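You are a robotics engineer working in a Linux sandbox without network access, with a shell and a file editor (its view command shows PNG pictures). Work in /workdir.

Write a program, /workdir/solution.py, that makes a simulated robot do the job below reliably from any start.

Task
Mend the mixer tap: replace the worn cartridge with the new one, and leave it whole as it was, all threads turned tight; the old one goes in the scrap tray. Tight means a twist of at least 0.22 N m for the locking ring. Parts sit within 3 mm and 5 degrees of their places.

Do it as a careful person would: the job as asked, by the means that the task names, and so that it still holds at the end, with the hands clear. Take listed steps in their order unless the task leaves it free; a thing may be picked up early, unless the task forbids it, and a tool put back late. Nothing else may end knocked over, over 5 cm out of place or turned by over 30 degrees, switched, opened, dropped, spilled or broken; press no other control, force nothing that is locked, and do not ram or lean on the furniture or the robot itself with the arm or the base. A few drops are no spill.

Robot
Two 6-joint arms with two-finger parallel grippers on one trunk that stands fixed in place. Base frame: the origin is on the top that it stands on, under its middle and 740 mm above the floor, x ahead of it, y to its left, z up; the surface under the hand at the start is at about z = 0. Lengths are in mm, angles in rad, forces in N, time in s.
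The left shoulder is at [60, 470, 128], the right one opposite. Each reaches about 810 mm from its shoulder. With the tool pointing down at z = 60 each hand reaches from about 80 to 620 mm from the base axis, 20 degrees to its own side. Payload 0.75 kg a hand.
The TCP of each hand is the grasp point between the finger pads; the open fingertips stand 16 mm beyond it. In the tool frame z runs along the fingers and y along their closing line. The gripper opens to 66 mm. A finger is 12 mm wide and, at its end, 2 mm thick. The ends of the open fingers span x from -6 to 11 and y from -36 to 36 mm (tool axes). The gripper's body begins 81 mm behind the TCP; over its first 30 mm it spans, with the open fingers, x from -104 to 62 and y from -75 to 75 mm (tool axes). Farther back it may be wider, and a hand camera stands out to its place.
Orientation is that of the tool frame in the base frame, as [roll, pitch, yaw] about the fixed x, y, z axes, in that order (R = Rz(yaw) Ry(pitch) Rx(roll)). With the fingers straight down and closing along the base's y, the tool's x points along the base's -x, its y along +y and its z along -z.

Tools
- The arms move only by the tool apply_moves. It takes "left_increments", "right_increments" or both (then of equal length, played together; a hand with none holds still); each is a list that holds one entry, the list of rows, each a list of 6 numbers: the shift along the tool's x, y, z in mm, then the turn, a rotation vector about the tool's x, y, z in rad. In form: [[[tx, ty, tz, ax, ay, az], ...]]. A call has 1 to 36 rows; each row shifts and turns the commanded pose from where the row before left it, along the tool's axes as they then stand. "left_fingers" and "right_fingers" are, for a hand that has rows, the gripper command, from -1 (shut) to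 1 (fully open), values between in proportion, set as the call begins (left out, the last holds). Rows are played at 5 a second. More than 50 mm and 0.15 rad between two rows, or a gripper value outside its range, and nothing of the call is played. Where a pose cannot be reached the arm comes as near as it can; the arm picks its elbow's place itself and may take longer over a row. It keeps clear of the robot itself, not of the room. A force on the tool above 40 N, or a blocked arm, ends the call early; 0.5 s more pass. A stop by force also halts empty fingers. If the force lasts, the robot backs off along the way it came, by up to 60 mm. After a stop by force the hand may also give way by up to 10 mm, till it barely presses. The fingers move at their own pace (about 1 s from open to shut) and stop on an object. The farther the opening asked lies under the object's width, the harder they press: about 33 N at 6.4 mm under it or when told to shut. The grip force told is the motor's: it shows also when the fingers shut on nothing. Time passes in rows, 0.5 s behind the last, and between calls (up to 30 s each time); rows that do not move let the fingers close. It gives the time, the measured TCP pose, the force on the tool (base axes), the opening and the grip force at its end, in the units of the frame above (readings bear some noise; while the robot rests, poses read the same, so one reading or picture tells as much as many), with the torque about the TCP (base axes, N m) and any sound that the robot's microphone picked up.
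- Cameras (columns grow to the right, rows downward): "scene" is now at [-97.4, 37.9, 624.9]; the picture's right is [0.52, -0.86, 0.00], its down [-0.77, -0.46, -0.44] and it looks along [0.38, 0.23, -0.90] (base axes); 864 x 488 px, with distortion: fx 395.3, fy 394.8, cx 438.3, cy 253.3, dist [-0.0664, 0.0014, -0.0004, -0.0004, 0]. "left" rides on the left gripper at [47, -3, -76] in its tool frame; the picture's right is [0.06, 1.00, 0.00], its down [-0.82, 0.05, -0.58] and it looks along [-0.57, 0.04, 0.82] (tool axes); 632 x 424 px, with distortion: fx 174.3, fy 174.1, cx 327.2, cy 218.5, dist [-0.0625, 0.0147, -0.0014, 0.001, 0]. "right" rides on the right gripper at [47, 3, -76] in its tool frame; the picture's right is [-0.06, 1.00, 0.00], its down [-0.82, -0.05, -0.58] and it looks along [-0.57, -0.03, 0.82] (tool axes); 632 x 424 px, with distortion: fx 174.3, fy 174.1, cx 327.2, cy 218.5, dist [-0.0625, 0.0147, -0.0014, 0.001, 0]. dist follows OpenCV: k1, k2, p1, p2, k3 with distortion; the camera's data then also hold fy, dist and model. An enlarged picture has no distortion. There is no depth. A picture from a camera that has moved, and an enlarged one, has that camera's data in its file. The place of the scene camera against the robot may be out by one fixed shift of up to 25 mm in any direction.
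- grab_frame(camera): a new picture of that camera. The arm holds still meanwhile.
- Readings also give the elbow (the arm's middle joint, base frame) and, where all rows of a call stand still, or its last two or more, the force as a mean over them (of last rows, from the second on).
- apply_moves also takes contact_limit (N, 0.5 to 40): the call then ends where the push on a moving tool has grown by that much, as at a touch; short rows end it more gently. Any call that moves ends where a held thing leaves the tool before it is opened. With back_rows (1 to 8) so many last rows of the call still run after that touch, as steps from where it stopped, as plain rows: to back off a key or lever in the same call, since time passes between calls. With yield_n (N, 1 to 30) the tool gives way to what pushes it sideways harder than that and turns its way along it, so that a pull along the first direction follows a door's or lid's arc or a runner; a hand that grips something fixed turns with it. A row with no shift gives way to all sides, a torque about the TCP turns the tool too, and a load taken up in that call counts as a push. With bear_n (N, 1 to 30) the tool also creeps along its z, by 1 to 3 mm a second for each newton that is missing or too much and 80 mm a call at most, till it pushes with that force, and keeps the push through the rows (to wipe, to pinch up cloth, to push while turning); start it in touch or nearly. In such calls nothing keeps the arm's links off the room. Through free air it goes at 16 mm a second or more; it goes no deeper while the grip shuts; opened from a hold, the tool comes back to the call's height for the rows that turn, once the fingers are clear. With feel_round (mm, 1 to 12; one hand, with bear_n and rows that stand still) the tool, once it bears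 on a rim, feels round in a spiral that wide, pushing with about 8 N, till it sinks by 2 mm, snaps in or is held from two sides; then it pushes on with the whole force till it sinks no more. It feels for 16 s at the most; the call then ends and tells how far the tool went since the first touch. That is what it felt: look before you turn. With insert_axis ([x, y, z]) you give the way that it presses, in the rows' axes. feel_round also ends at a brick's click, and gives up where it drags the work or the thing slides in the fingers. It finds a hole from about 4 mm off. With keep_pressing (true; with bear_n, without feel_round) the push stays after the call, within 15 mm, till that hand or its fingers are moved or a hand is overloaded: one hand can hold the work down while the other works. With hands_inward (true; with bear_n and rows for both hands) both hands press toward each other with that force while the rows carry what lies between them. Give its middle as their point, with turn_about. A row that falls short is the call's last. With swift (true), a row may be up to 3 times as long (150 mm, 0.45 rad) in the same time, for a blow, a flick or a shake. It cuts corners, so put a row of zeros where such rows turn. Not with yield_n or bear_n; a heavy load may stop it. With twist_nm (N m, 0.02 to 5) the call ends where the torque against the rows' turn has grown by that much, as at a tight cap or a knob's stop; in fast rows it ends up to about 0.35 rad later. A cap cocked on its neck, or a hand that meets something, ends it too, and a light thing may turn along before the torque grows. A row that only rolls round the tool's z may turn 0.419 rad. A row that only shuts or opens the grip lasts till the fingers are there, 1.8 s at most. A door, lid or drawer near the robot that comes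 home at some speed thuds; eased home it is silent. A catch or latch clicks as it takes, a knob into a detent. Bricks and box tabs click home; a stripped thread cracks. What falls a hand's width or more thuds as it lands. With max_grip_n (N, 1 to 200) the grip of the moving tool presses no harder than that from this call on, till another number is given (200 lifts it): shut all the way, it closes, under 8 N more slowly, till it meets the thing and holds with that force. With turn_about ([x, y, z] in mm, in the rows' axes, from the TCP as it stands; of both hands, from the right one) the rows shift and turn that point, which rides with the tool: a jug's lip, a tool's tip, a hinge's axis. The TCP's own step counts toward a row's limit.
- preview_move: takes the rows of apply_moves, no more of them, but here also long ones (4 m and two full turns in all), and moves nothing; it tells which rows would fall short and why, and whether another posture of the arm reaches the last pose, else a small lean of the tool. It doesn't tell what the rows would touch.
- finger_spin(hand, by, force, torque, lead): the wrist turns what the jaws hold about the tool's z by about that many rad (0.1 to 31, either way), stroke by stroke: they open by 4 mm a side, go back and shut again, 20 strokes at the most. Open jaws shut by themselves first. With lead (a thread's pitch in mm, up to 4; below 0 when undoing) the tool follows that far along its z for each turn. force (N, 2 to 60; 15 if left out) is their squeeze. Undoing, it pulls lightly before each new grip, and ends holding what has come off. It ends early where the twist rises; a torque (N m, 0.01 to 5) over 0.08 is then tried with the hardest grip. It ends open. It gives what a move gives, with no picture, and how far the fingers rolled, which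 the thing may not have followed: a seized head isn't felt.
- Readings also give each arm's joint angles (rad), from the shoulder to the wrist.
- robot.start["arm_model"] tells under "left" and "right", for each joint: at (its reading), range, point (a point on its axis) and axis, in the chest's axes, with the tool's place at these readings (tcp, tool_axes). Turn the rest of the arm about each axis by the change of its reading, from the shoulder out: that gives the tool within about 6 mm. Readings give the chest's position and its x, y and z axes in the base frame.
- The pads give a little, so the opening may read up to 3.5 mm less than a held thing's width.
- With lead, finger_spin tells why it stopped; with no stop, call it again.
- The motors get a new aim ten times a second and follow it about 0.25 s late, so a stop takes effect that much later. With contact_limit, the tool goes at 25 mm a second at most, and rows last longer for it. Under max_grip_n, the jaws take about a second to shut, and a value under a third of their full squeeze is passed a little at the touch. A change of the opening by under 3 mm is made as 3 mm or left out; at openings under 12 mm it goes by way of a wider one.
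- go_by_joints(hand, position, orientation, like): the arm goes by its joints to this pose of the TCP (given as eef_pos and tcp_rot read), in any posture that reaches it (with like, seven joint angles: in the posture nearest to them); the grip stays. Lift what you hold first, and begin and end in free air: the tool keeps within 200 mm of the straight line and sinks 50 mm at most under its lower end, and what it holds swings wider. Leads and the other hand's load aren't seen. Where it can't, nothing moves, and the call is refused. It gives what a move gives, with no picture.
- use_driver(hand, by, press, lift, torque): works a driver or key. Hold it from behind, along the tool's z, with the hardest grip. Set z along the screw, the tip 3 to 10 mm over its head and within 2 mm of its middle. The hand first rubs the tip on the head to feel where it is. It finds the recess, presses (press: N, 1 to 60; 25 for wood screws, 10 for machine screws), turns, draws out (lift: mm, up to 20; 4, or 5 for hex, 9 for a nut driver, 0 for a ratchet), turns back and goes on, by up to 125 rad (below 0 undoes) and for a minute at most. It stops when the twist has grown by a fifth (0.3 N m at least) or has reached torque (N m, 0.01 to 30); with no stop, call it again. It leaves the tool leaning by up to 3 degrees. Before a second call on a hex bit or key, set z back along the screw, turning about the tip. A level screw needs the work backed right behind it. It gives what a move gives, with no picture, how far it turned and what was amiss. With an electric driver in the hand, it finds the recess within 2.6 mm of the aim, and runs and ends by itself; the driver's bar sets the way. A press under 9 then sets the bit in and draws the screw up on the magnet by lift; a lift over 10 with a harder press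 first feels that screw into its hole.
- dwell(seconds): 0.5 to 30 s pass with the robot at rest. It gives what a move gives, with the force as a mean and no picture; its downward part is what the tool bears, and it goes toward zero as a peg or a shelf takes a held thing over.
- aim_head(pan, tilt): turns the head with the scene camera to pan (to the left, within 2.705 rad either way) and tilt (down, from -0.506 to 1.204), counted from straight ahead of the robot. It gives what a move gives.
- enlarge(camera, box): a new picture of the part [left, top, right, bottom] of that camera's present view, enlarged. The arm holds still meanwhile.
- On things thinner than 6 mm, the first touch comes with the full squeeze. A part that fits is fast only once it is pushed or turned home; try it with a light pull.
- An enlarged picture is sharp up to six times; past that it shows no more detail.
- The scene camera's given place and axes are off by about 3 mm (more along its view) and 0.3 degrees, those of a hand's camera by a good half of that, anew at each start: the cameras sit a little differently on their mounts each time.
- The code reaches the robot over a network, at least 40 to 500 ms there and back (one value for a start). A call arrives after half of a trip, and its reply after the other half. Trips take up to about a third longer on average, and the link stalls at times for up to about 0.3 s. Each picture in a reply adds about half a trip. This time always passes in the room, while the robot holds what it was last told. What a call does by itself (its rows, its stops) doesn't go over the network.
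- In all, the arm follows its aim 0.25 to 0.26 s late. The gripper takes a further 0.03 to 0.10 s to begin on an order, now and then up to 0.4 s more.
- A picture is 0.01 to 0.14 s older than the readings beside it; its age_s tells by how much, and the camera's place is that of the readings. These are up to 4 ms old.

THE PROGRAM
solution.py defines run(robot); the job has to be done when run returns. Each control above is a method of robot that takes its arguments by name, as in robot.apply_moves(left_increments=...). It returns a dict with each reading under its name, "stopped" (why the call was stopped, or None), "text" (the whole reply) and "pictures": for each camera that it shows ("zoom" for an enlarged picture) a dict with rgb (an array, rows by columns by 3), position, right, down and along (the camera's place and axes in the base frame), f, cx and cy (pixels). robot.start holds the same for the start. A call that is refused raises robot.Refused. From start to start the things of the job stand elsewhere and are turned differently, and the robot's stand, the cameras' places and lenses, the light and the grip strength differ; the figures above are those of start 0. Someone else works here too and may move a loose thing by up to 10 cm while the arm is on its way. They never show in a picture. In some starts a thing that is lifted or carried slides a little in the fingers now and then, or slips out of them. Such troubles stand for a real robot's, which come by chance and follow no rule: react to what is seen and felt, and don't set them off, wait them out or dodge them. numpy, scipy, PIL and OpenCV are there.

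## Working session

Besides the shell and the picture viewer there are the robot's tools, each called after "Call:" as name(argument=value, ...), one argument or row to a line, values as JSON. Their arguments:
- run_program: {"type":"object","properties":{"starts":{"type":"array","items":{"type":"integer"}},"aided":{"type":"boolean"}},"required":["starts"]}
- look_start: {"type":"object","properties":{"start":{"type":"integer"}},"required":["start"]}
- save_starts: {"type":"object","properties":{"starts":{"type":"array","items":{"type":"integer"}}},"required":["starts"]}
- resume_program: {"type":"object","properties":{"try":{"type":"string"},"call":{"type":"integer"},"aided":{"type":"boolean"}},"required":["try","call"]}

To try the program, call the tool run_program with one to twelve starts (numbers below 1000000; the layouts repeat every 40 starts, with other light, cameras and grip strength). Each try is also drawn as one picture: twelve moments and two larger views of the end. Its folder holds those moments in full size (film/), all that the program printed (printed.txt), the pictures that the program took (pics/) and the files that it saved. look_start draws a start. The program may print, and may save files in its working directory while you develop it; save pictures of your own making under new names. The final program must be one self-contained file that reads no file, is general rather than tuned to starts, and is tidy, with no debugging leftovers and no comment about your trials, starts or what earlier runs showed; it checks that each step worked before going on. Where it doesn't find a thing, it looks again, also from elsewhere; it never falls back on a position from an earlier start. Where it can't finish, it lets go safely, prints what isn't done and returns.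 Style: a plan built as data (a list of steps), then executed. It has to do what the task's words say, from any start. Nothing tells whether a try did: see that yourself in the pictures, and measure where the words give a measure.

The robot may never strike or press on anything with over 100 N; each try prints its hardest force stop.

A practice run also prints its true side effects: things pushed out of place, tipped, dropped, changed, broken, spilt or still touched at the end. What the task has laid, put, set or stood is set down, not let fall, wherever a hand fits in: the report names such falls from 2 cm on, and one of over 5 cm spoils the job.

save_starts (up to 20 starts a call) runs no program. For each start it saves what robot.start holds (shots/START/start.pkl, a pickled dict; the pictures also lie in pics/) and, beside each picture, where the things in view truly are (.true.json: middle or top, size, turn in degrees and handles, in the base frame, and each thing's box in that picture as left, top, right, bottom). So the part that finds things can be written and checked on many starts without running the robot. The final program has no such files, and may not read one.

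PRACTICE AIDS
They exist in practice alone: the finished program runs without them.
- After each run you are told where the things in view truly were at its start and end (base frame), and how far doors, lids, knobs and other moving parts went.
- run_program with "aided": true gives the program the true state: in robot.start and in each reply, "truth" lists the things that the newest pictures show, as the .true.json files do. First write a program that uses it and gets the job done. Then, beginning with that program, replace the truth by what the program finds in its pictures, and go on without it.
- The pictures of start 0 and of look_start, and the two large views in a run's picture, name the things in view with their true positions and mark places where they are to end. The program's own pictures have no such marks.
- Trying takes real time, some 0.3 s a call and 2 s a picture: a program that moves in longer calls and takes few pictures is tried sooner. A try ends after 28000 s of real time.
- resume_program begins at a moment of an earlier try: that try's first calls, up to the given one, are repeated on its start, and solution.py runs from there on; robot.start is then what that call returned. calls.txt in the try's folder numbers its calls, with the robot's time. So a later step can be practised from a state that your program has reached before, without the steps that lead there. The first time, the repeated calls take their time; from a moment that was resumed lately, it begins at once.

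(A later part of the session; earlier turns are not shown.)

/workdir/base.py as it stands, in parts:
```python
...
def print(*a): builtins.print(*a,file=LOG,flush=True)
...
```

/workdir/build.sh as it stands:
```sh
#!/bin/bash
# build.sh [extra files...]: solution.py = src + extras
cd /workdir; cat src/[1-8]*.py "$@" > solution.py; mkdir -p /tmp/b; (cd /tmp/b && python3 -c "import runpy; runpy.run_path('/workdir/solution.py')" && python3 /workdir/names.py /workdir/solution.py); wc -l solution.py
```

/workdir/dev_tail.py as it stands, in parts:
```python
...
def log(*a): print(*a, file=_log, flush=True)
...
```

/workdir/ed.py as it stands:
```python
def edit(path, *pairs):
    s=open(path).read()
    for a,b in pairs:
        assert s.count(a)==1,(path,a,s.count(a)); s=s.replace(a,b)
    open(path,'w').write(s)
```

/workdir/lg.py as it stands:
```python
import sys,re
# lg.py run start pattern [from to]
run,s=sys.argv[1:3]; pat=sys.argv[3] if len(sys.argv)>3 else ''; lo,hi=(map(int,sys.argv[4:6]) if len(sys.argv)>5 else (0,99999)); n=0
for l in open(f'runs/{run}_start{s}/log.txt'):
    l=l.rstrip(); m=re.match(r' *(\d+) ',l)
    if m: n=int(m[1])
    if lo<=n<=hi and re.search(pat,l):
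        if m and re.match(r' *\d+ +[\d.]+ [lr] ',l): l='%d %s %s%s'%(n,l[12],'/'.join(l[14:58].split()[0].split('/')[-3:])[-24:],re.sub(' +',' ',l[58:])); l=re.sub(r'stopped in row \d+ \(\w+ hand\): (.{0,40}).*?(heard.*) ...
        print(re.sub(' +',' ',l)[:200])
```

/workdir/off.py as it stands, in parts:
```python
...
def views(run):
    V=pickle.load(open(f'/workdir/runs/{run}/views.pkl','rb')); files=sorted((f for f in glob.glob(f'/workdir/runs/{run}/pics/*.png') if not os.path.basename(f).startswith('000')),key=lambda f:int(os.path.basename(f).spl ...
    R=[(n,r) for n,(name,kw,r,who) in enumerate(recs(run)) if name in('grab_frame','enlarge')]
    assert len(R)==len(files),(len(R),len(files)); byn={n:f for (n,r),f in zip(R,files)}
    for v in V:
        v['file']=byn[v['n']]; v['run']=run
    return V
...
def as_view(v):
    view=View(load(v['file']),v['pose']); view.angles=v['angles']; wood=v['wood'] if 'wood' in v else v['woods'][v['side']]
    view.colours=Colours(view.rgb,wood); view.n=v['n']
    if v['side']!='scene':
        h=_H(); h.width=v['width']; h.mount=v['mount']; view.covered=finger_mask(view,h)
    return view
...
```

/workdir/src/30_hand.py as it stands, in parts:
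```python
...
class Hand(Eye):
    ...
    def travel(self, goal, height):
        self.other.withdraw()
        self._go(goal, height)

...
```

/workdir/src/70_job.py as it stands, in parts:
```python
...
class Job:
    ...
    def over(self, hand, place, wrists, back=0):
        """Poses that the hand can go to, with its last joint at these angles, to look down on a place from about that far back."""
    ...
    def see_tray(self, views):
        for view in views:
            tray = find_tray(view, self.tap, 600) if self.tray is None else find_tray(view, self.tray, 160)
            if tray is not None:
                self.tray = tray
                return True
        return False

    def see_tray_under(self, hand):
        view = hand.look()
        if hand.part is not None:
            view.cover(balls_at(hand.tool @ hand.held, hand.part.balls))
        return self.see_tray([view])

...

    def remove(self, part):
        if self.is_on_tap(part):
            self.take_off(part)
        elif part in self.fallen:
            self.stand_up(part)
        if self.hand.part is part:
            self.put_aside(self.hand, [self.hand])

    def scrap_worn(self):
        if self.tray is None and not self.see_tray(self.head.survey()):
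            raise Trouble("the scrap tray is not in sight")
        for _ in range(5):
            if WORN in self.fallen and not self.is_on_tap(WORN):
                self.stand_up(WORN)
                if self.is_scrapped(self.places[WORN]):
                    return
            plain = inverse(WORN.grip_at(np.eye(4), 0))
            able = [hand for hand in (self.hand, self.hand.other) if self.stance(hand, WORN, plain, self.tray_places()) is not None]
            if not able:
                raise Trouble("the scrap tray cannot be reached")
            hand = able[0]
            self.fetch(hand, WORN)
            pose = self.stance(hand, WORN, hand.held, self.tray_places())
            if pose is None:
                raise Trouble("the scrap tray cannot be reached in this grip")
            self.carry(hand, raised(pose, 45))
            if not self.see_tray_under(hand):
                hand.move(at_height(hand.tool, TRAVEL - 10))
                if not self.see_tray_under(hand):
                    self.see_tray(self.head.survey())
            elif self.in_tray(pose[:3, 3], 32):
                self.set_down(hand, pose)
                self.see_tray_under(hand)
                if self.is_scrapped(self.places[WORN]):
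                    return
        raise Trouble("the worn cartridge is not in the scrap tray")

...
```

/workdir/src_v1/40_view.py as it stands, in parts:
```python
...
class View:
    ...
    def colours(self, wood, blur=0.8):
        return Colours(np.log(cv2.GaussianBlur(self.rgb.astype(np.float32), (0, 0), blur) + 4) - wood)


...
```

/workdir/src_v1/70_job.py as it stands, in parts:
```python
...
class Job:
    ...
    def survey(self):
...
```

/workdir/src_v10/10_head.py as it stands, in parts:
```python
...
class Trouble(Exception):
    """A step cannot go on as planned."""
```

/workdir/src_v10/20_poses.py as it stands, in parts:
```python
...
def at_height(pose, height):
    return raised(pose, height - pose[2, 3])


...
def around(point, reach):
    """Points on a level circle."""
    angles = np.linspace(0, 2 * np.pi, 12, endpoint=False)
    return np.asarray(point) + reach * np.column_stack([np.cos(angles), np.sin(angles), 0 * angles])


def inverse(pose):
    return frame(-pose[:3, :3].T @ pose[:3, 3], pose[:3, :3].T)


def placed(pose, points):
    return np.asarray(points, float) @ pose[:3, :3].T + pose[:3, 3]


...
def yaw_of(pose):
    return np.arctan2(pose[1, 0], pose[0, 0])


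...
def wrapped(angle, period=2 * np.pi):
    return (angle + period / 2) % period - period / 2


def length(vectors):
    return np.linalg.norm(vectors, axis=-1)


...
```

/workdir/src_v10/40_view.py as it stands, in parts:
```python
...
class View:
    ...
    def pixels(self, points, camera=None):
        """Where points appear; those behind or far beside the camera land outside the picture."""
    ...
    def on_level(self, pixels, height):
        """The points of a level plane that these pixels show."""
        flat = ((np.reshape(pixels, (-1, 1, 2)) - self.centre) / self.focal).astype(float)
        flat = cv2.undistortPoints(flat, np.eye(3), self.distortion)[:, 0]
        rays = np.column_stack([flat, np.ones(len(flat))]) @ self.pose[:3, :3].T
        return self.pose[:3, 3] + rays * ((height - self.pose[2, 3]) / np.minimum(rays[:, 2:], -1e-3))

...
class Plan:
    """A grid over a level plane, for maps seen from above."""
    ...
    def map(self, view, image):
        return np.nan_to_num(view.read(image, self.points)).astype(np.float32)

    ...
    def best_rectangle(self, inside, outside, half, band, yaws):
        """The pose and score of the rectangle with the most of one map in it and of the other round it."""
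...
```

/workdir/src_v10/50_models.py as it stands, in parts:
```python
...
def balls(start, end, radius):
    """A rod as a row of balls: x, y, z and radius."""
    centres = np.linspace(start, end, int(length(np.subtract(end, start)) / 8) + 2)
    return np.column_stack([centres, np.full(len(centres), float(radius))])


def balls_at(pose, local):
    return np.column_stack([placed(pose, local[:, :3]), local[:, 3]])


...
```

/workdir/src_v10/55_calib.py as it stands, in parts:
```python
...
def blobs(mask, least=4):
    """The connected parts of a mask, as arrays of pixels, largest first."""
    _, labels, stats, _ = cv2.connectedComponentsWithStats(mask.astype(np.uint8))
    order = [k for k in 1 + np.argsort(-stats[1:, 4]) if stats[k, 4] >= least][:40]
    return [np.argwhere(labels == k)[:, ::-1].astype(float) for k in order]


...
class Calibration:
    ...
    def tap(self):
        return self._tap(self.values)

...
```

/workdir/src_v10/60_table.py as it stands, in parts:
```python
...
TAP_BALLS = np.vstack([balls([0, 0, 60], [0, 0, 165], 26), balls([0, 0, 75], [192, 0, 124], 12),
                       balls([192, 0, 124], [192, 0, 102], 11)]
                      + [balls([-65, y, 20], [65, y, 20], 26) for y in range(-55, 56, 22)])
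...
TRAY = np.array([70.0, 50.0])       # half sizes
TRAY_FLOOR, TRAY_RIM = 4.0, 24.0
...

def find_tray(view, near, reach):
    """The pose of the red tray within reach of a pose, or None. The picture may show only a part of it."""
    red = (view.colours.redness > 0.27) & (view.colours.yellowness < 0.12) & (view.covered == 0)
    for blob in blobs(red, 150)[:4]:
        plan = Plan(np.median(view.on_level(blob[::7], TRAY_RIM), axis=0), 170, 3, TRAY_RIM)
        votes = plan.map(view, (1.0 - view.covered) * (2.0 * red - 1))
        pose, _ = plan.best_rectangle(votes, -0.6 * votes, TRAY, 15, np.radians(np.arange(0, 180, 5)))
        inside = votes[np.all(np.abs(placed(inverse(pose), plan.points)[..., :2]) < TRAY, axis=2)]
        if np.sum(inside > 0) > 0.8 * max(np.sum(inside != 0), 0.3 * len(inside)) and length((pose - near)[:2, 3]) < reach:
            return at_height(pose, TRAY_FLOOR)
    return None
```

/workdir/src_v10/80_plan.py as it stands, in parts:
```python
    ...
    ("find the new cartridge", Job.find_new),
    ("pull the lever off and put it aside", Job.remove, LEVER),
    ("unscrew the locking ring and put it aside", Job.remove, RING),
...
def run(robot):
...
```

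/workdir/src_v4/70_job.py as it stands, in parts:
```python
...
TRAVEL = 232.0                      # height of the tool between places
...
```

```bash
cd /workdir; cat src/40_view.py; cat > t18.py <<'E'
from off import *
V=[v for v in views('046_start267') if v['side']=='scene' and v['n'] in (2,4,6,165,167,169)]
ims=[]
for v in V:
    view=as_view(v); red=(view.colours.redness > 0.27) & (view.colours.yellowness < 0.12)
    print(v['n'],view.colours.__dict__.keys() if v['n']==2 else '', v['wood'], [len(b) for b in blobs(red,150)[:4]])
    im=view.rgb[:,:,::-1].copy(); im2=im.copy(); im2[red]=(0,255,0)
    if v['n'] in(2,6,165): ims.append(np.hstack([im,im2]))
cv2.imwrite('v/t18.png',np.vstack(ims))
E
python3 t18.py
```

```text
# ---------------------------------------------------------------- pictures

def stated_pose(picture):
    left, _, right = np.linalg.svd(np.column_stack([picture[axis] for axis in ("right", "down", "along")]))
    return frame(picture["position"], left @ right)


class View:
    """A picture with its lens and the pose of its camera."""

    def __init__(self, picture, pose):
        self.rgb, self.pose, self.angles = picture["rgb"], pose, None
        self.focal = np.array([picture["f"], picture.get("fy", picture["f"])])
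        self.centre = np.array([picture["cx"], picture["cy"]])
        self.distortion = np.array(picture.get("dist", np.zeros(5)), float)
        self.size = np.array(self.rgb.shape[1::-1])
        self.covered = np.zeros(self.rgb.shape[:2], np.uint8)       # by the fingers
        self.colours = None

    def pixels(self, points, camera=None):
        """Where points appear; those behind or far beside the camera land outside the picture."""
        local = placed(inverse(self.pose if camera is None else camera), points)
        depth = np.maximum(local[..., 2], 1e-3)
        x, y = local[..., 0] / depth, local[..., 1] / depth
        k1, k2, p1, p2, _ = self.distortion
        square = np.minimum(x * x + y * y, 6)
        gain = 1 + k1 * square + k2 * square * square
        bent = np.stack([x * gain + 2 * p1 * x * y + p2 * (square + 2 * x * x),
                         y * gain + p1 * (square + 2 * y * y) + 2 * p2 * x * y], -1)
        return np.clip(self.centre + self.focal * bent, -1e4, 1e4)

    def on_level(self, pixels, height):
        """The points of a level plane that these pixels show."""
        flat = ((np.reshape(pixels, (-1, 1, 2)) - self.centre) / self.focal).astype(float)
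        flat = cv2.undistortPoints(flat, np.eye(3), self.distortion)[:, 0]
        rays = np.column_stack([flat, np.ones(len(flat))]) @ self.pose[:3, :3].T
        return self.pose[:3, 3] + rays * ((height - self.pose[2, 3]) / np.minimum(rays[:, 2:], -1e-3))

    def box_round(self, points):
        pixels = np.clip(self.pixels(points), 0, self.size)
        low, high = pixels.min(0), pixels.max(0)
        half = self.size / 2 * np.clip(((high - low + 8) / self.size).max(), 1 / 6, 1)
        middle = np.clip((low + high) / 2, half, self.size - half)
        return [int(round(edge)) for edge in np.r_[middle - half, middle + half]]

    def read(self, image, points):
        """The values of an image at the places where points appear; NaN outside it."""
        return sample(image, self.pixels(points))

    def cover(self, balls):
        """Count what lies behind these balls as covered."""
        radii = self.focal[0] * balls[:, 3] / np.maximum(placed(inverse(self.pose), balls[:, :3])[:, 2], 10)
        for pixel, radius in zip(self.pixels(balls[:, :3]).astype(int), radii):
            cv2.circle(self.covered, pixel.tolist(), int(radius) + 4, 1, -1)

    def table_colour(self):
        """The log colour of the table top, which serves as the white balance. Wood is yellower than paper and stone."""
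        log = log_colour(self.rgb)
        red, yellow = log[..., 0] - log[..., 1], log[..., 1] - log[..., 2]
        likely = (log[..., 1] > 4.1) & (yellow > 0.16) & (yellow < 0.6) & (self.rgb.max(2) < 250)
        votes, reds, yellows = np.histogram2d(red[likely], yellow[likely], [60, 44], [[0, 0.6], [0.16, 0.6]],
                                              weights=(np.exp(log[..., 1]) * yellow)[likely] ** 4)
        row, column = np.unravel_index(gaussian_filter(votes, 2).argmax(), votes.shape)
        alike = likely & (np.hypot(red - reds[row], yellow - yellows[column]) < 0.06)
        if alike.sum() < 500:
            raise Trouble("the table top is not in sight")
        return np.median(log[alike], axis=0)


def log_colour(rgb):
    return np.log(cv2.GaussianBlur(rgb.astype(np.float32), (0, 0), 0.8) + 4)


class Colours:
    """How much redder, yellower and lighter than the table top each pixel is, and what it may show."""

    def __init__(self, rgb, wood):
        log = log_colour(rgb) - wood
        self.warmth = rgb.astype(np.float32) / np.exp(wood) @ [1, 0, -0.72]
        self.redness, self.yellowness, self.light = log[..., 0] - log[..., 1], log[..., 1] - log[..., 2], log[..., 1]
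        self.tones = [self.light, 2 * self.redness, 2 * self.yellowness]
        self.dark = self.light < -1.1
        self.blue = (self.redness + self.yellowness < -0.85) & (self.light > -1.8)
        self.not_blue = ~self.blue
        self.red = (self.redness > 0.35) & (self.yellowness < 0.1) & (log[..., 0] > -1.2)
        self.brass = (self.yellowness > 0.28) & (self.redness < 0.4) & (self.light > -2.4)
        self.grey = (self.yellowness < -0.13) & ~self.blue & ~self.red
        self.wood = ~(self.dark | self.blue | self.red | self.brass | self.grey)
        self.bare = self.wood & (cv2.blur(self.redness + self.yellowness, (3, 3)) > -0.14)      # paper is paler


def sample(image, pixels):
    return map_coordinates(image.astype(np.float32, copy=False), [pixels[..., 1], pixels[..., 0]], order=1, cval=np.nan)


class Plan:
    """A grid over a level plane, for maps seen from above."""

    def __init__(self, middle, reach, cell, height):
        axis = np.arange(-reach, reach + cell / 2, cell)
        x, y = np.meshgrid(axis + middle[0], axis + middle[1])
        self.points, self.cell = np.dstack([x, y, np.full(x.shape, float(height))]), cell

    def map(self, view, image):
        return np.nan_to_num(view.read(image, self.points)).astype(np.float32)

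    def read(self, image, places):
        cells = np.clip(((places[..., :2] - self.points[0, 0, :2]) / self.cell).round().astype(int), 0, len(image) - 1)
        return image[cells[..., 1], cells[..., 0]]

    def rectangle(self, half, yaw, reach):
        """A stencil of a rectangle turned by yaw, in a square of the given reach."""
        axis = np.arange(-(reach // self.cell), reach // self.cell + 1) * self.cell
        x, y = np.meshgrid(axis, axis)
        along, across = x * np.cos(yaw) + y * np.sin(yaw), y * np.cos(yaw) - x * np.sin(yaw)
        return ((np.abs(along) < half[0]) & (np.abs(across) < half[1])).astype(np.float32)

    def best_rectangle(self, inside, outside, half, band, yaws):
        """The pose and score of the rectangle with the most of one map in it and of the other round it."""
        best, reach = (None, -np.inf), length(np.add(half, band))
        for yaw in yaws:
            core = self.rectangle(half, yaw, reach)
            rim = self.rectangle(np.add(half, band), yaw, reach) - core
            score = sum(cv2.filter2D(image, -1, stencil / stencil.sum(), borderType=cv2.BORDER_CONSTANT)
                        for image, stencil in ((inside, core), (outside, rim)))
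            if score.max() > best[1]:
                best = upright(self.points[np.unravel_index(score.argmax(), score.shape)], yaw), score.max()
        return best


class Edges:
    """Points on the edges of a model, each with the edge's direction, matched to a picture."""

    def __init__(self, view, camera, points, tangents, channels, reach, least, signed=False):
        """camera is the camera's pose in the model's frame. Looks for the strongest step within reach pixels.

        With signed, only a rise of the one channel toward the right of the edge's direction counts.
        """
        centres = view.pixels(points, camera)
        along = unit(view.pixels(points + 0.1 * tangents, camera) - centres)
        normals = np.column_stack([-along[:, 1], along[:, 0]])
        offsets = np.arange(-reach - 4, reach + 4.01, 0.5)
        lines = centres[:, None] + offsets[:, None] * normals[:, None]
        profiles = np.array([sum(sample(channel, lines + side * along[:, None]) for side in (-2.5, -0.8, 0.8, 2.5)) / 4
                             for channel in channels])
        slopes = gaussian_filter1d(np.nan_to_num(profiles), 2.4, axis=2, order=1) * 6
        strength = (slopes[0] if signed else np.sqrt((slopes ** 2).sum(0)))[:, 7:-7]
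        offsets, rows = offsets[7:-7], np.arange(len(points))
        peaks = (strength[:, 1:-1] >= strength[:, :-2]) & (strength[:, 1:-1] >= strength[:, 2:])
        worth = peaks * np.minimum(strength[:, 1:-1], 4 * least + 0.1 * strength[:, 1:-1])
        best = 1 + (worth * (1 - 0.6 * np.abs(offsets[1:-1]) / reach)).argmax(1)
        before, peak, after = (strength[rows, best + side] for side in (-1, 0, 1))
        fine = 0.25 * (before - after) / np.minimum(before - 2 * peak + after, -1e-6)
        self.inside = np.isfinite(profiles).all((0, 2))
        self.found = self.inside & (peak > least) & peaks[rows, best - 1]
        self.view, self.points, self.normals = view, points[self.found], normals[self.found]
        self.targets = (centres + (offsets[best] + fine)[:, None] * normals)[self.found]

    def misses(self, camera):
        """How far, in pixels, each matched point lies from its edge."""
        return ((self.view.pixels(self.points, camera) - self.targets) * self.normals).sum(1)


class Spot:
    """A point of a model matched to a pixel. It counts as much as many points on edges."""

    def __init__(self, view, point, pixel):
        self.view, self.point, self.pixel = view, point, pixel

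    def misses(self, camera):
        return np.tile((self.view.pixels(self.point, camera) - self.pixel) / 3, 120)


def robust_fit(misses, values, spread, scale, rounds=5):
    """The values, about spread away from zero, that make the misses least. Misses beyond scale count little."""
    for _ in range(rounds):
        now = misses(values)
        slopes = np.array([misses(values + step) - now for step in np.diag(spread * 1e-4)]) / 1e-4
        weighted = slopes * 0.2 / (scale ** 2 + now ** 2)
        values = values - spread * np.linalg.solve(weighted @ slopes.T + np.eye(len(values)), weighted @ now + values / spread)
    return values


def polyline(corners, spacing):
    """Points along a chain of straight edges, clear of the corners, and their directions."""
    points, tangents = [], []
    for start, end in zip(np.array(corners[:-1], float), np.array(corners[1:], float)):
        count = max(2, int(length(end - start) / spacing))
        points.append(start + (end - start) * ((np.arange(count) + 1) / (count + 1))[:, None])
        tangents.append(np.tile(unit(end - start), (count, 1)))
    return np.vstack(points), np.vstack(tangents)


2 dict_keys(['warmth', 'redness', 'yellowness', 'light', 'tones', 'dark', 'blue', 'not_blue', 'red', 'brass', 'grey', 'wood', 'bare']) [4.97 4.83 4.6 ] [3838, 351]
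4  [4.97 4.83 4.6 ] [1984]
6  [4.97 4.83 4.6 ] [3284, 257]
165  [4.97 4.83 4.6 ] [3825, 190]
167  [4.97 4.83 4.6 ] [2008]
169  [4.97 4.83 4.6 ] [3285]
```

View /workdir/v/t18.png

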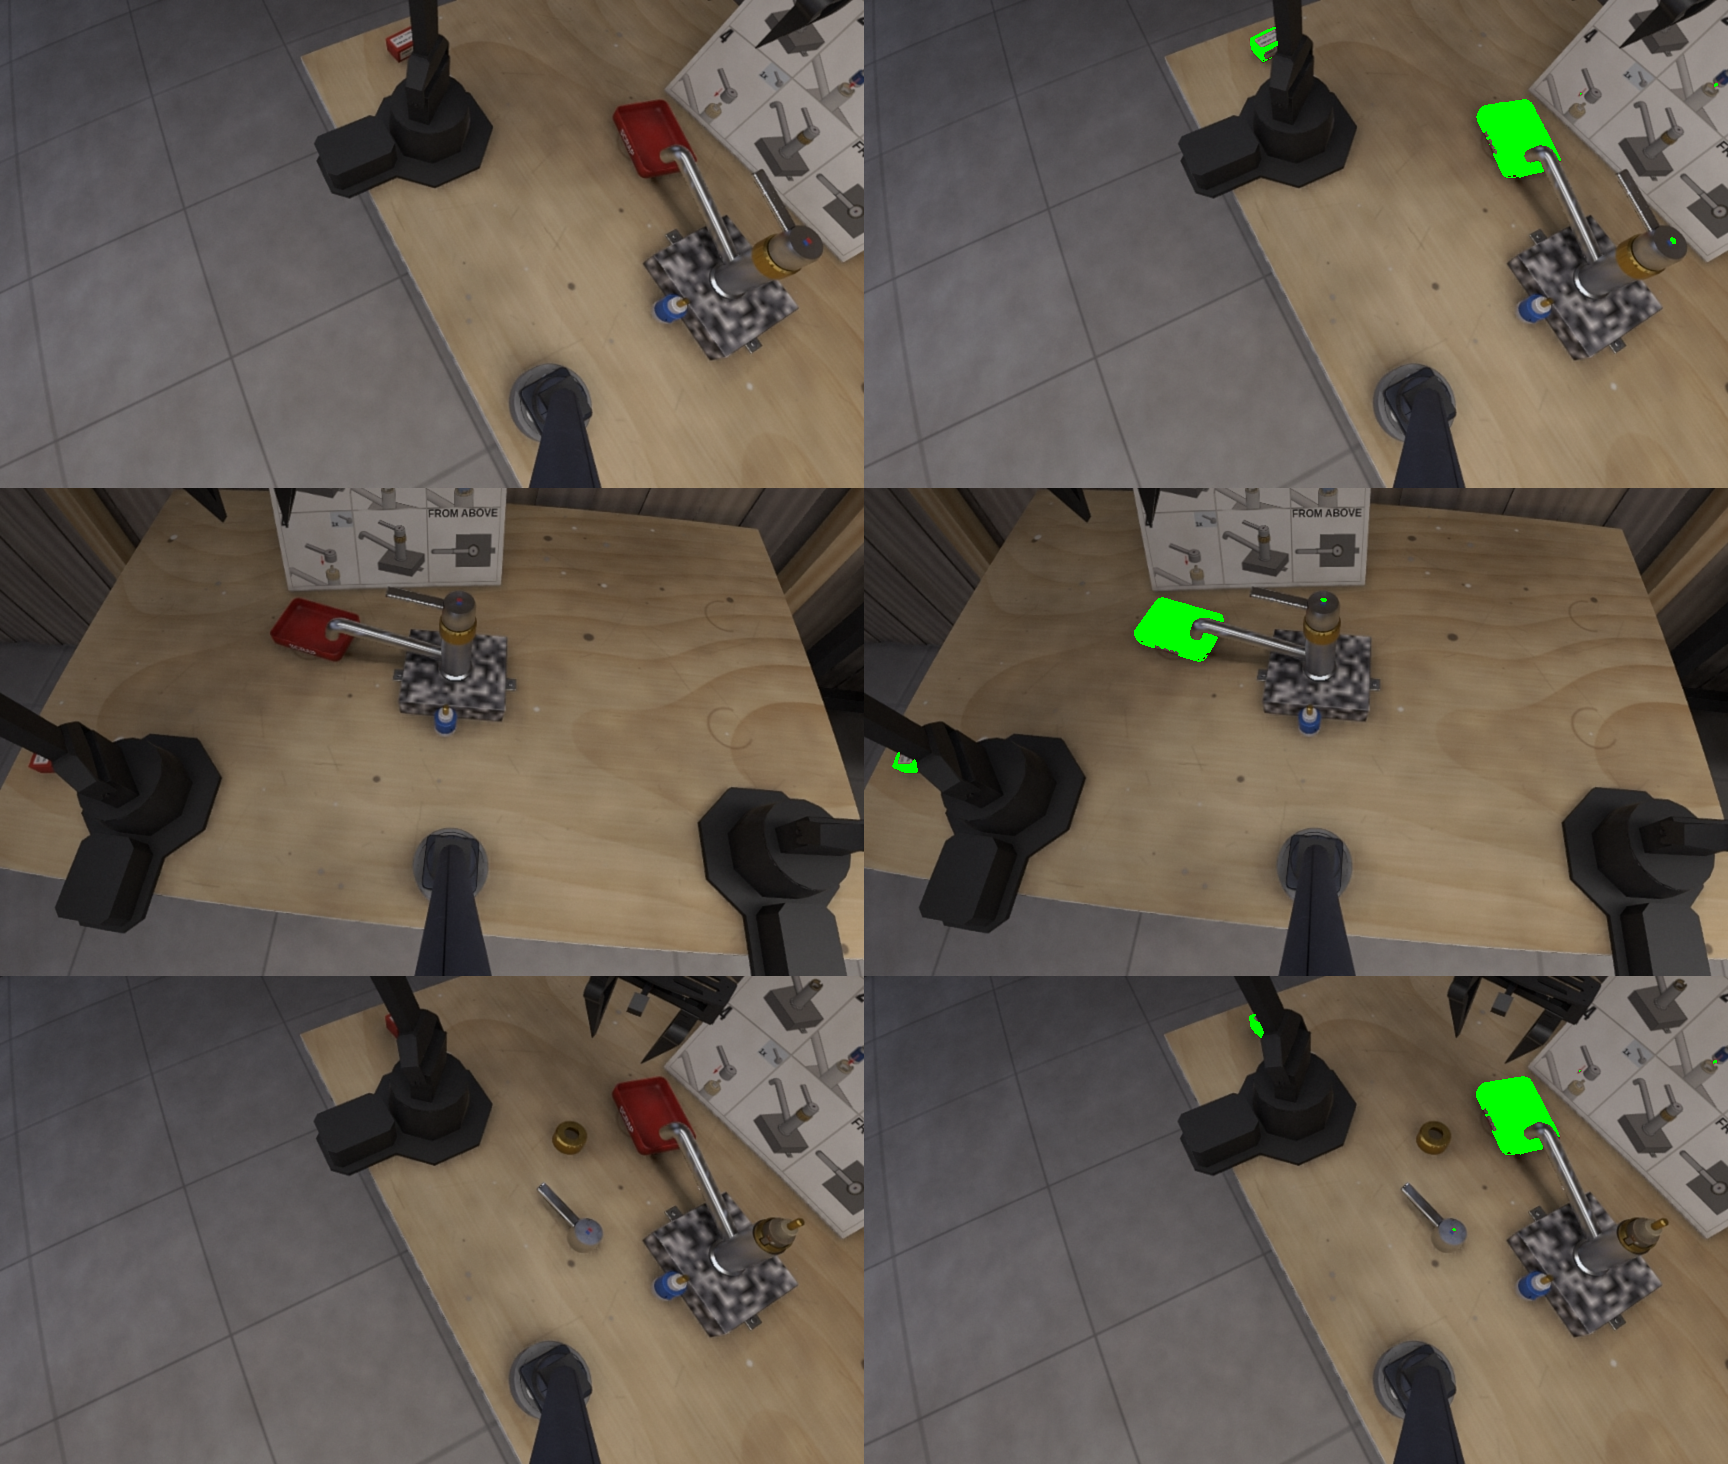

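```bash
cd /workdir; grep -n "\.cover(\|find_tray\|see_tray" src/*.py dev_*.py | cut -c1-170; python3 - <<'E'
from ed import edit
edit('src/40_view.py',
('''    def cover(self, balls):
        """Count what lies behind these balls as covered."""
        radii = self.focal[0] * balls[:, 3] / np.maximum(placed(inverse(self.pose), balls[:, :3])[:, 2], 10)
        for pixel, radius in zip(self.pixels(balls[:, :3]).astype(int), radii):
            cv2.circle(self.covered, pixel.tolist(), int(radius) + 4, 1, -1)
''','''    def hidden_by(self, balls):
        """What is covered, or lies behind these balls."""
        hidden = self.covered.copy()
        radii = self.focal[0] * balls[:, 3] / np.maximum(placed(inverse(self.pose), balls[:, :3])[:, 2], 10)
        for pixel, radius in zip(self.pixels(balls[:, :3]).astype(int), radii):
            cv2.circle(hidden, pixel.tolist(), int(radius) + 4, 1, -1)
        return hidden

    def cover(self, balls):
        self.covered = self.hidden_by(balls)
'''))
edit('src/60_table.py',
('''def find_tray(view, near, reach):
    """The pose of the red tray within reach of a pose, or None. The picture may show only a part of it."""
    red = (view.colours.redness > 0.27) & (view.colours.yellowness < 0.12) & (view.covered == 0)
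''','''def tray_in(view, tap, near, reach):
    """The pose of the red tray within reach of a pose, or None. The picture may show only a part of it."""
    red = (view.colours.redness > 0.27) & (view.colours.yellowness < 0.12) & (view.covered == 0)
    shown = red | (view.hidden_by(balls_at(tap, TAP_BALLS)) == 0)
'''),
("votes = plan.map(view, (1.0 - view.covered) * (2.0 * red - 1))","votes = plan.map(view, shown * (2.0 * red - 1))"))
edit('src/70_job.py',
('''        for view in views:
            tray = find_tray(view, self.tap, 600) if self.tray is None else find_tray(view, self.tray, 160)
''','''        near, reach = (self.tap, 600) if self.tray is None else (self.tray, 160)
        for view in views:
            tray = tray_in(view, self.tap, near, reach)
'''),
('''    def remove(self, part):
''','''    def find_tray(self):
        if self.tray is not None or self.see_tray(self.head.survey()):
            return
        for place in around(self.tap[:3, 3], 200)[::2]:
            for tool in self.over(self.hand, place, (0,)):
                self.hand.travel(tool, TRAVEL)
                if self.see_tray_under(self.hand):
                    return
        raise Trouble("the scrap tray is not in sight")

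    def remove(self, part):
'''),
('''        if self.tray is None and not self.see_tray(self.head.survey()):
            raise Trouble("the scrap tray is not in sight")
        for _ in range(5):''','''        for _ in range(5):'''))
edit('src/80_plan.py',
('''    ("pull the lever off''','''    ("find the scrap tray", Job.find_tray),
    ("pull the lever off'''))
E
cat > t18.py <<'E'
from off import *
import re
from multiprocessing import Pool
def old(view, near, reach):
    red = (view.colours.redness > 0.27) & (view.colours.yellowness < 0.12) & (view.covered == 0)
    for blob in blobs(red, 150)[:4]:
        plan = Plan(np.median(view.on_level(blob[::7], TRAY_RIM), axis=0), 170, 3, TRAY_RIM)
        votes = plan.map(view, (1.0 - view.covered) * (2.0 * red - 1))
        pose, _ = plan.best_rectangle(votes, -0.6 * votes, TRAY, 15, np.radians(np.arange(0, 180, 5)))
        inside = votes[np.all(np.abs(placed(inverse(pose), plan.points)[..., :2]) < TRAY, axis=2)]
        if np.sum(inside > 0) > 0.8 * max(np.sum(inside != 0), 0.3 * len(inside)) and length((pose - near)[:2, 3]) < reach:
            return at_height(pose, TRAY_FLOOR)
def one(run):
    try: V=views(run)
    except Exception as e: return ''
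    L=[l for l in open(f'runs/{run}/log.txt') if l.startswith('TRAY 1 True')]
    if not L: return ''
    x,y,yaw=map(float,re.findall(r'-?\d+\.?\d*',L[-1][12:])[:3]); out=run[:13].ljust(14)
    S=[v for v in V if v['who'].endswith('parking/survey')][:3][::-1]
    H=[v for v in V if 'see_tray_under' in v['who']][:2]
    for group in (S,):
      for f in (lambda w,v: old(w,v['tap'],600), lambda w,v: tray_in(w,v['tap'],v['tap'],600)):
        for v in group:
            p=f(as_view(v),v)
            out+=' ------- ' if p is None else ' %3.0f/%3.0f '%(length(p[:2,3]-[x,y]),abs(np.degrees(wrapped(yaw_of(p)-np.radians(yaw),np.pi))))
        out+='|'
    return out
runs=sorted(os.path.basename(d) for d in glob.glob('runs/03[5-9]_*')+glob.glob('runs/04[016]_*'))
with Pool(4) as P:
    for o in P.imap(one,runs):
        if o: print(o)
E
python3 t18.py
```

```text
src/60_table.py:91:def find_tray(view, near, reach):
src/70_job.py:129:    def see_tray(self, views):
src/70_job.py:131:            tray = find_tray(view, self.tap, 600) if self.tray is None else find_tray(view, self.tray, 160)
src/70_job.py:137:    def see_tray_under(self, hand):
src/70_job.py:140:            view.cover(balls_at(hand.tool @ hand.held, hand.part.balls))
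src/70_job.py:141:        return self.see_tray([view])
src/70_job.py:479:        self.see_tray(views)
src/70_job.py:482:            view.cover(balls_at(pose, other.balls))
src/70_job.py:611:        goal = self.tray if self.see_tray(views) else self.tap
src/70_job.py:656:        if self.tray is None and not self.see_tray(self.head.survey()):
src/70_job.py:673:            if not self.see_tray_under(hand):
src/70_job.py:675:                if not self.see_tray_under(hand):
src/70_job.py:676:                    self.see_tray(self.head.survey())
src/70_job.py:679:                self.see_tray_under(hand)
dev_tail.py:72:_tray0 = Job.see_tray
dev_tail.py:75:Job.see_tray = _tray
dev_truth.py:27:    view = hand.look(); tray = find_tray(view, view.colours(self.wood(hand.side)), finger_mask(view, hand))
035_start201    12/  0    8/  0  ------- |  12/  0    8/  0  ------- |
035_start202    12/  5    3/  0   12/  5 |  12/  5    3/  0   12/  5 |
035_start203    18/  5   36/ 90   16/  5 |  18/  5   36/ 90   16/  5 |
035_start204    13/  0  -------   15/  0 |  13/  0  -------   15/  0 |
035_start205    11/  0  -------    8/  0 |  11/  0  -------    8/  0 |
035_start206    11/  0   15/ 90   15/  0 |  15/  0   15/ 90   15/  0 |
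035_start21      8/  5  -------    4/  5 |   8/  5  -------    6/  5 |
035_start61     15/  0  -------   11/  0 |  15/  0  -------   11/  0 |
036_start207     6/  0  -------    6/  0 |   6/  0  -------    6/  0 |
036_start60      6/  0   10/  0  ------- |   6/  0   10/  0  ------- |
036_start62      9/  5   20/ 90    6/  5 |   7/  5   20/ 90    6/  5 |
036_start63     21/  5  -------   19/  0 |  21/  5  -------   19/  0 |
036_start64     11/  0  -------   10/  5 |  11/  5  -------   10/  5 |
036_start65      9/  0    8/  0   15/  0 |   9/  0    8/  0   15/  0 |
036_start66      9/  5   18/  5   10/  5 |   9/  5   18/  5   10/  5 |
036_start67      6/  5    5/  5    6/  5 |   6/  0    5/  5    6/  5 |
037_start208     9/  0    3/  5    6/  0 |   9/  0    3/  5    6/  0 |
037_start209     7/  0  -------    8/  0 |   7/  0  -------    8/  0 |
037_start210    17/  0  -------   10/  0 |  17/  0  -------   10/  0 |
037_start211    15/  5    8/ 90    6/  5 |  15/  5    8/ 90    8/  5 |
037_start212    15/  0   13/  5   35/ 85 |  15/  0   13/  5   35/ 85 |
037_start213    14/  5   17/ 85   11/ 10 |  14/  5   17/ 85   11/ 10 |
037_start214    13/  0    6/  0   17/  0 |  13/  0    6/  0   17/  0 |
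037_start215     8/  5    0/  5   11/ 10 |   8/  5    0/  5   11/ 10 |
038_start216    11/  0   37/ 90    9/  0 |  11/  0   40/ 90    9/  0 |
038_start217     9/  0  -------   10/  0 |   9/  0  -------   10/  0 |
038_start218    15/  0  -------   19/  0 |  15/  0  -------   19/  0 |
038_start219     7/  5  -------    6/  0 |   7/  5  -------    9/  5 |
038_start220     6/  0    9/  0  ------- |   6/  0    9/  0  ------- |
038_start221    12/  0  -------   10/  0 |  12/  0  -------   10/  0 |
038_start222     8/  5   24/ 90    7/  0 |   8/  5   17/ 90    7/  0 |
038_start223     6/  5  -------    8/  0 |   6/  5  -------   10/  0 |
039_start225     7/  0    6/  0    5/  0 |   7/  0    6/  0    5/  0 |
039_start226    15/  5   14/  5   16/  5 |  15/  5   14/  5   16/  5 |
039_start227    10/  5  -------   14/ 10 |   9/  0    8/ 10   12/  5 |
039_start240    11/  0  -------   12/  0 |  11/  0  -------   12/  0 |
039_start241    10/  0    9/  0  ------- |  10/  0    9/  0  ------- |
039_start242    16/  0  -------   16/  0 |  16/  0  -------   16/  0 |
039_start243     9/  5  -------    8/  5 |   9/  5  -------    8/  5 |
040_start245    13/  0   17/ 90   11/  0 |  16/  0   16/  5   11/  0 |
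040_start250     8/  0  -------   12/  0 |   8/  0  -------   12/  0 |
046_start224     6/  5   22/ 85    3/  5 |   6/ 10   25/ 85    3/  5 |
046_start267   -------  -------  ------- |  11/  0  -------   10/  5 |
046_start281     7/  0   15/  0  ------- |   7/  0   15/  0  ------- |
046_start282    13/  0  -------   16/  0 |  13/  0  -------   16/  0 |
046_start284     4/  0  -------    7/  0 |   4/  0  -------    7/  0 |
046_start285    10/  0   17/ 85   12/  0 |  10/  0   15/ 85   12/  0 |
046_start287    19/  0  -------    6/  0 |  19/  0  -------    6/  0 |
046_start288    12/  0    5/  0    6/  0 |  12/  0    5/  0    6/  0 |
```

```bash
cd /workdir; python3 lg.py 046 282 'stopped'; python3 lg.py 046 287 'stopped'; python3 lg.py 046 282 'fit_lever|push' 395 426; cat runs/046_start282/calls.txt | tail -25 | cut -c1-160
```

```text
418 l fit_lever/push/press p -0.5 0.4 178.3 tilt 1.1 q6 2.58 F 6.8-10.2 6.7 tw-0.01 w 43.1 STOP the force on the tool passed its limit a 
419 l fit_lever/push/press p -0.2 0.5 178.2 tilt 1.6 q6 2.58 F 4.7 -7.2 4.6 tw 0.03 w 43.1 STOP the force on the tool passed its limit a 
420 l fit_lever/push/press p -0.4 0.1 177.0 tilt 2.0 q6 2.58 F 2.2 -4.6 -0.4 tw 0.02 w 43.1 STOP the force on the tool passed its limit a heard: snap
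442 l fit_lever/push/press p -0.4 0.2 177.3 tilt 0.7 q6-0.24 F 0.5 -3.1 0.0 tw 0.02 w 42.9 STOP the force on the tool passed its limit a heard: snap
395 l bring_over/settle/nudge p -1.4 -0.3 208.9 tilt 0.8 q6 2.58 F 1.2 -4.0 2.3 tw-0.07 w 43.1
396 l bring_over/settle/nudge p -0.3 0.5 208.4 tilt 0.9 q6 2.58 F-13.9 24.0 -12.5 tw-0.04 w 43.1
397 l bring_over/settle/nudge p -0.6 0.5 208.4 tilt 0.8 q6 2.58 F -5.0 8.1 -3.1 tw-0.09 w 43.1
398 l fit_lever/lower/nudge p -1.7 -0.0 205.3 tilt 0.9 q6 2.58 F 13.7-23.5 7.0 tw 0.02 w 43.1
399 l fit_lever/lower/nudge p -0.7 0.4 204.6 tilt 0.9 q6 2.58 F 15.3-26.9 9.7 tw 0.00 w 43.1
400 l fit_lever/lower/nudge p -0.4 -1.0 200.5 tilt 0.8 q6 2.59 F 15.9-26.7 8.3 tw 0.06 w 43.1
401 l fit_lever/lower/nudge p -0.4 -0.2 200.8 tilt 0.9 q6 2.58 F-11.4 19.5 -9.1 tw-0.07 w 43.1
402 l fit_lever/lower/nudge p -0.4 -0.2 200.3 tilt 0.8 q6 2.58 F -5.7 9.1 -3.7 tw-0.08 w 43.1
403 l fit_lever/lower/nudge p -0.7 -0.3 195.3 tilt 0.8 q6 2.58 F 2.2 -6.6 6.6 tw-0.07 w 43.1
404 l fit_lever/lower/nudge p -1.6 0.8 193.7 tilt 1.0 q6 2.58 F 15.5-26.7 8.4 tw-0.01 w 43.1
405 l fit_lever/lower/nudge p -0.9 0.7 192.1 tilt 0.8 q6 2.58 F 15.5-26.6 8.7 tw-0.02 w 43.1
406 l fit_lever/lower/nudge p -1.2 0.1 190.1 tilt 0.7 q6 2.58 F 14.9-26.3 7.6 tw-0.02 w 43.1
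407 l fit_lever/lower/nudge p -1.4 -1.1 186.0 tilt 1.0 q6 2.58 F 15.8-26.9 7.3 tw-0.03 w 43.1
408 l fit_lever/lower/nudge p -0.6 0.4 183.9 tilt 0.8 q6 2.58 F 15.6-24.3 6.6 tw 0.03 w 43.1
409 l fit_lever/lower/nudge p -0.9 0.3 184.0 tilt 0.7 q6 2.58 F 9.5-16.9 4.2 tw 0.05 w 43.1
410 l fit_lever/lower/nudge p -1.0 0.3 179.6 tilt 0.7 q6 2.58 F 14.7-25.5 7.4 tw-0.02 w 43.1
411 l fit_lever/push/press p -1.0 0.1 178.5 tilt 0.8 q6 2.58 F 2.9 -4.7 10.2 tw 0.03 w 43.1
412 l fit_lever/push/press p -1.0 0.1 178.5 tilt 0.7 q6 2.58 F 7.7-14.3 19.0 tw 0.02 w 43.1
413 l fit_lever/push/press p -1.0 0.1 178.6 tilt 0.7 q6 2.58 F -6.9 10.0 7.1 tw 0.01 w 43.1
414 l fit_lever/push/press p -1.0 0.1 178.5 tilt 0.8 q6 2.58 F 6.1-11.7 22.1 tw 0.02 w 43.1
415 l fit_lever/push/press p -0.8 0.2 178.4 tilt 0.9 q6 2.58 F 10.4-16.8 26.2 tw 0.04 w 43.1
416 l fit_lever/push/press p -0.5 0.3 178.4 tilt 1.0 q6 2.58 F 10.8-17.6 28.6 tw 0.02 w 43.1
417 l fit_lever/push/press p -0.4 0.2 178.3 tilt 1.0 q6 2.58 F 11.0-17.7 32.7 tw 0.06 w 43.1
418 l fit_lever/push/press p -0.5 0.4 178.3 tilt 1.1 q6 2.58 F 6.8-10.2 6.7 tw-0.01 w 43.1 STOP the force on the tool passed its limit a 
419 l fit_lever/push/press p -0.2 0.5 178.2 tilt 1.6 q6 2.58 F 4.7 -7.2 4.6 tw 0.03 w 43.1 STOP the force on the tool passed its limit a 
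420 l fit_lever/push/press p -0.4 0.1 177.0 tilt 2.0 q6 2.58 F 2.2 -4.6 -0.4 tw 0.02 w 43.1 STOP the force on the tool passed its limit a heard: snap
421 l fit_lever/push/press p -0.4 0.2 176.9 tilt 2.0 q6 2.58 F 8.3-14.3 -0.3 tw 0.01 w 43.1
422 l ve_on_tap/let_go/fingers p -0.4 0.4 176.6 tilt 2.1 q6 2.58 F 8.7-15.4 3.3 tw 0.04 w 64.1
423 l let_go/move/follow p 1.4 2.8 234.4 tilt 3.3 q6 2.58 F-14.0 22.9 -12.3 tw-0.03 w 64.1
 424 picture left fit_lever/leave_on_tap/is_seated/see_on_tap
 424 MATCH fit_lever/leave_on_tap/is_seated/see_on_tap lever share 0.96 seat [-0.3 0.4 -0.3] turn [0.1 0.1 0.1] (0.1 s)
402 502.5 s apply_moves
403 503.4 s apply_moves
404 504.3 s apply_moves
405 505.1 s apply_moves
406 506.1 s apply_moves
407 506.9 s apply_moves
408 507.8 s apply_moves
409 508.7 s apply_moves
410 509.8 s apply_moves
411 510.7 s apply_moves
412 511.6 s apply_moves
413 512.5 s apply_moves
414 513.4 s apply_moves
415 514.3 s apply_moves
416 515.2 s apply_moves
417 516.1 s apply_moves
418 517.1 s apply_moves
419 518.5 s apply_moves
420 519.7 s apply_moves
421 520.6 s apply_moves
422 522.1 s apply_moves
423 524.6 s apply_moves
424 524.9 s enlarge
425 525.2 s preview_move
426 530.1 s apply_moves
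```

```bash
cd /workdir; ./build.sh dev_tail.py dev_fall.py
```

```text
2405 solution.py
```

Call:
run_program(
  starts=[347,290,291,293,294,296,297,299],
)

```text
start 347: the program ran to its end; ended at 516 s after 425 calls; force stops 0; side effects: none; picture: runs/047_start347/film.png
truly, at the start (base frame, mm): new cartridge middle [226.0, 27.0, 34.0], turned 134.0 degrees; locking ring middle [320.0, 20.0, 141.0], turned -90.0 degrees; tap lever middle [320.0, 58.0, 177.0], turned -90.0 degrees; tray top [399.0, 281.0, 4.0], turned -105.0 degrees; scrap tray middle [399.0, 281.0, 13.0], turned -105.0 degrees; leaflet middle [621.0, 168.0, 133.0], turned -82.0 degrees
truly, at the end (base frame, mm): new cartridge middle [320.0, 20.0, 146.0], turned 90.0 degrees; locking ring middle [320.0, 20.0, 141.0], turned 71.0 degrees; tap lever middle [320.0, 58.0, 177.0], turned -90.0 degrees; worn cartridge middle [397.0, 282.0, 38.0], turned -50.0 degrees; tray top [399.0, 281.0, 4.0], turned -105.0 degrees; scrap tray middle [399.0, 281.0, 13.0], turned -105.0 degrees; shelf stud box middle [110.0, 670.0, 14.0], turned -172.0 degrees
The tap is mended.
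calls 425 clock 516.1 real 460 MB 243

start 290: the program ran to its end; ended at 773 s after 532 calls; force stops 0; side effects: none; picture: runs/047_start290/film.png
truly, at the start (base frame, mm): new cartridge middle [191.0, 194.0, 34.0], turned 179.0 degrees; locking ring middle [220.0, 20.0, 141.0], turned -90.0 degrees; tap lever middle [220.0, 58.0, 177.0], turned -90.0 degrees; tray top [331.0, 407.0, 4.0], turned -59.0 degrees; scrap tray middle [331.0, 407.0, 13.0], turned -59.0 degrees
truly, at the end (base frame, mm): new cartridge middle [219.0, 20.0, 146.0], turned 90.0 degrees; locking ring middle [220.0, 20.0, 141.0], turned -139.0 degrees; tap lever middle [221.0, 58.0, 177.0], turned -91.0 degrees; worn cartridge middle [330.0, 406.0, 38.0], turned -36.0 degrees; tray top [331.0, 407.0, 4.0], turned -59.0 degrees; scrap tray middle [331.0, 407.0, 13.0], turned -59.0 degrees
Trouble: the locking ring does not go over the cartridge.
The tap is mended.
calls 532 clock 773.0 real 637 MB 281

start 291: the program ran to its end; ended at 479 s after 425 calls; force stops 1, the hardest at 40 N; side effects: none; picture: runs/047_start291/film.png
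truly, at the start (base frame, mm): new cartridge middle [191.0, 366.0, 34.0], turned -80.0 degrees; locking ring middle [320.0, 20.0, 141.0], turned -90.0 degrees; tap lever middle [320.0, 58.0, 177.0], turned -90.0 degrees; tray top [326.0, 263.0, 4.0], turned -76.0 degrees; scrap tray middle [326.0, 263.0, 13.0], turned -76.0 degrees
truly, at the end (base frame, mm): new cartridge middle [320.0, 20.0, 146.0], turned -90.0 degrees; locking ring middle [320.0, 20.0, 141.0], turned -171.0 degrees; tap lever middle [320.0, 58.0, 177.0], turned -90.0 degrees; worn cartridge middle [329.0, 263.0, 38.0], turned -129.0 degrees; tray top [326.0, 263.0, 4.0], turned -76.0 degrees; scrap tray middle [326.0, 263.0, 13.0], turned -76.0 degrees; shelf stud box middle [110.0, 670.0, 14.0], turned -172.0 degrees
The tap is mended.
calls 425 clock 479.4 real 445 MB 276

start 293: the program ran to its end; ended at 552 s after 432 calls; force stops 0; side effects: none; picture: runs/047_start293/film.png
truly, at the start (base frame, mm): new cartridge middle [61.0, 242.0, 34.0], turned -179.0 degrees; locking ring middle [170.0, -30.0, 141.0], turned -90.0 degrees; tap lever middle [170.0, 8.0, 177.0], turned -90.0 degrees; tray top [285.0, 341.0, 4.0], turned -73.0 degrees; scrap tray middle [285.0, 341.0, 13.0], turned -73.0 degrees
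truly, at the end (base frame, mm): locking ring middle [170.0, -30.0, 141.0], turned -160.0 degrees; tap lever middle [170.0, 8.0, 177.0], turned -90.0 degrees; worn cartridge middle [281.0, 344.0, 38.0], turned -25.0 degrees; tray top [285.0, 341.0, 4.0], turned -73.0 degrees; scrap tray middle [285.0, 341.0, 13.0], turned -73.0 degrees
The tap is mended.
calls 432 clock 551.9 real 488 MB 287

start 294: the program ran to its end; ended at 564 s after 465 calls; force stops 0; side effects: none; picture: runs/047_start294/film.png
truly, at the start (base frame, mm): new cartridge middle [191.0, 91.0, 34.0], turned 134.0 degrees; locking ring middle [80.0, 180.0, 141.0], turned 90.0 degrees; tap lever middle [80.0, 142.0, 177.0], turned 90.0 degrees; tray top [189.0, -124.0, 4.0], turned 92.0 degrees; shelf stud box middle [290.0, -470.0, 14.0], turned 8.0 degrees
truly, at the end (base frame, mm): new cartridge middle [80.0, 180.0, 146.0], turned -90.0 degrees; locking ring middle [80.0, 180.0, 141.0], turned 11.0 degrees; tap lever middle [80.0, 142.0, 177.0], turned 90.0 degrees; worn cartridge middle [202.0, -126.0, 38.0], turned -156.0 degrees; tray top [189.0, -124.0, 4.0], turned 92.0 degrees; shelf stud box middle [290.0, -470.0, 14.0], turned 8.0 degrees
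The tap is mended.
calls 465 clock 563.5 real 488 MB 239

start 296: the program ran to its end; ended at 797 s after 562 calls; force stops 3, the hardest at 40 N; side effects: none; picture: runs/047_start296/film.png
truly, at the start (base frame, mm): new cartridge middle [9.0, 281.0, 34.0], turned 69.0 degrees; locking ring middle [170.0, -30.0, 141.0], turned -90.0 degrees; tap lever middle [170.0, 8.0, 177.0], turned -90.0 degrees; tray top [160.0, 239.0, 4.0], turned -97.0 degrees; scrap tray middle [160.0, 239.0, 13.0], turned -97.0 degrees
truly, at the end (base frame, mm): new cartridge middle [170.0, -30.0, 146.0], turned 90.0 degrees; locking ring middle [170.0, -30.0, 141.0], turned 144.0 degrees; tap lever middle [170.0, 8.0, 177.0], turned -90.0 degrees; worn cartridge middle [157.0, 244.0, 38.0], turned -87.0 degrees; tray top [160.0, 239.0, 4.0], turned -97.0 degrees; scrap tray middle [160.0, 239.0, 13.0], turned -97.0 degrees
Trouble: the locking ring slipped out.
Trouble: the lever slipped out.
The tap is mended.
calls 562 clock 797.3 real 644 MB 351

start 297: the program ran to its end; ended at 535 s after 429 calls; force stops 0; side effects: none; picture: runs/047_start297/film.png
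truly, at the start (base frame, mm): new cartridge middle [58.0, 119.0, 34.0], turned 26.0 degrees; locking ring middle [170.0, -30.0, 141.0], turned -90.0 degrees; tap lever middle [170.0, 8.0, 177.0], turned -90.0 degrees; tray top [195.0, 278.0, 4.0], turned 31.0 degrees; scrap tray middle [195.0, 278.0, 13.0], turned 31.0 degrees
truly, at the end (base frame, mm): new cartridge middle [170.0, -30.0, 146.0], turned -90.0 degrees; locking ring middle [170.0, -30.0, 141.0], turned 175.0 degrees; tap lever middle [170.0, 8.0, 177.0], turned -90.0 degrees; worn cartridge middle [202.0, 294.0, 38.0], turned -30.0 degrees; tray top [195.0, 278.0, 4.0], turned 31.0 degrees; scrap tray middle [195.0, 278.0, 13.0], turned 31.0 degrees
The tap is mended.
calls 429 clock 535.0 real 469 MB 238

start 299: the program ran to its end; ended at 458 s after 419 calls; force stops 0; side effects: none; picture: runs/047_start299/film.png
truly, at the start (base frame, mm): new cartridge middle [30.0, 112.0, 34.0], turned 8.0 degrees; locking ring middle [170.0, -30.0, 141.0], turned -90.0 degrees; tap lever middle [170.0, 8.0, 177.0], turned -90.0 degrees; tray top [145.0, 229.0, 4.0], turned -75.0 degrees; scrap tray middle [145.0, 229.0, 13.0], turned -75.0 degrees; leaflet middle [369.0, 58.0, 133.0], turned -88.0 degrees
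truly, at the end (base frame, mm): new cartridge middle [169.0, -29.0, 146.0], turned -90.0 degrees; locking ring middle [170.0, -30.0, 141.0], turned 169.0 degrees; tap lever middle [170.0, 8.0, 177.0], turned -90.0 degrees; worn cartridge middle [148.0, 249.0, 38.0], turned -159.0 degrees; tray top [145.0, 229.0, 4.0], turned -75.0 degrees; scrap tray middle [145.0, 229.0, 13.0], turned -75.0 degrees
The tap is mended.
calls 419 clock 458.4 real 422 MB 239
```

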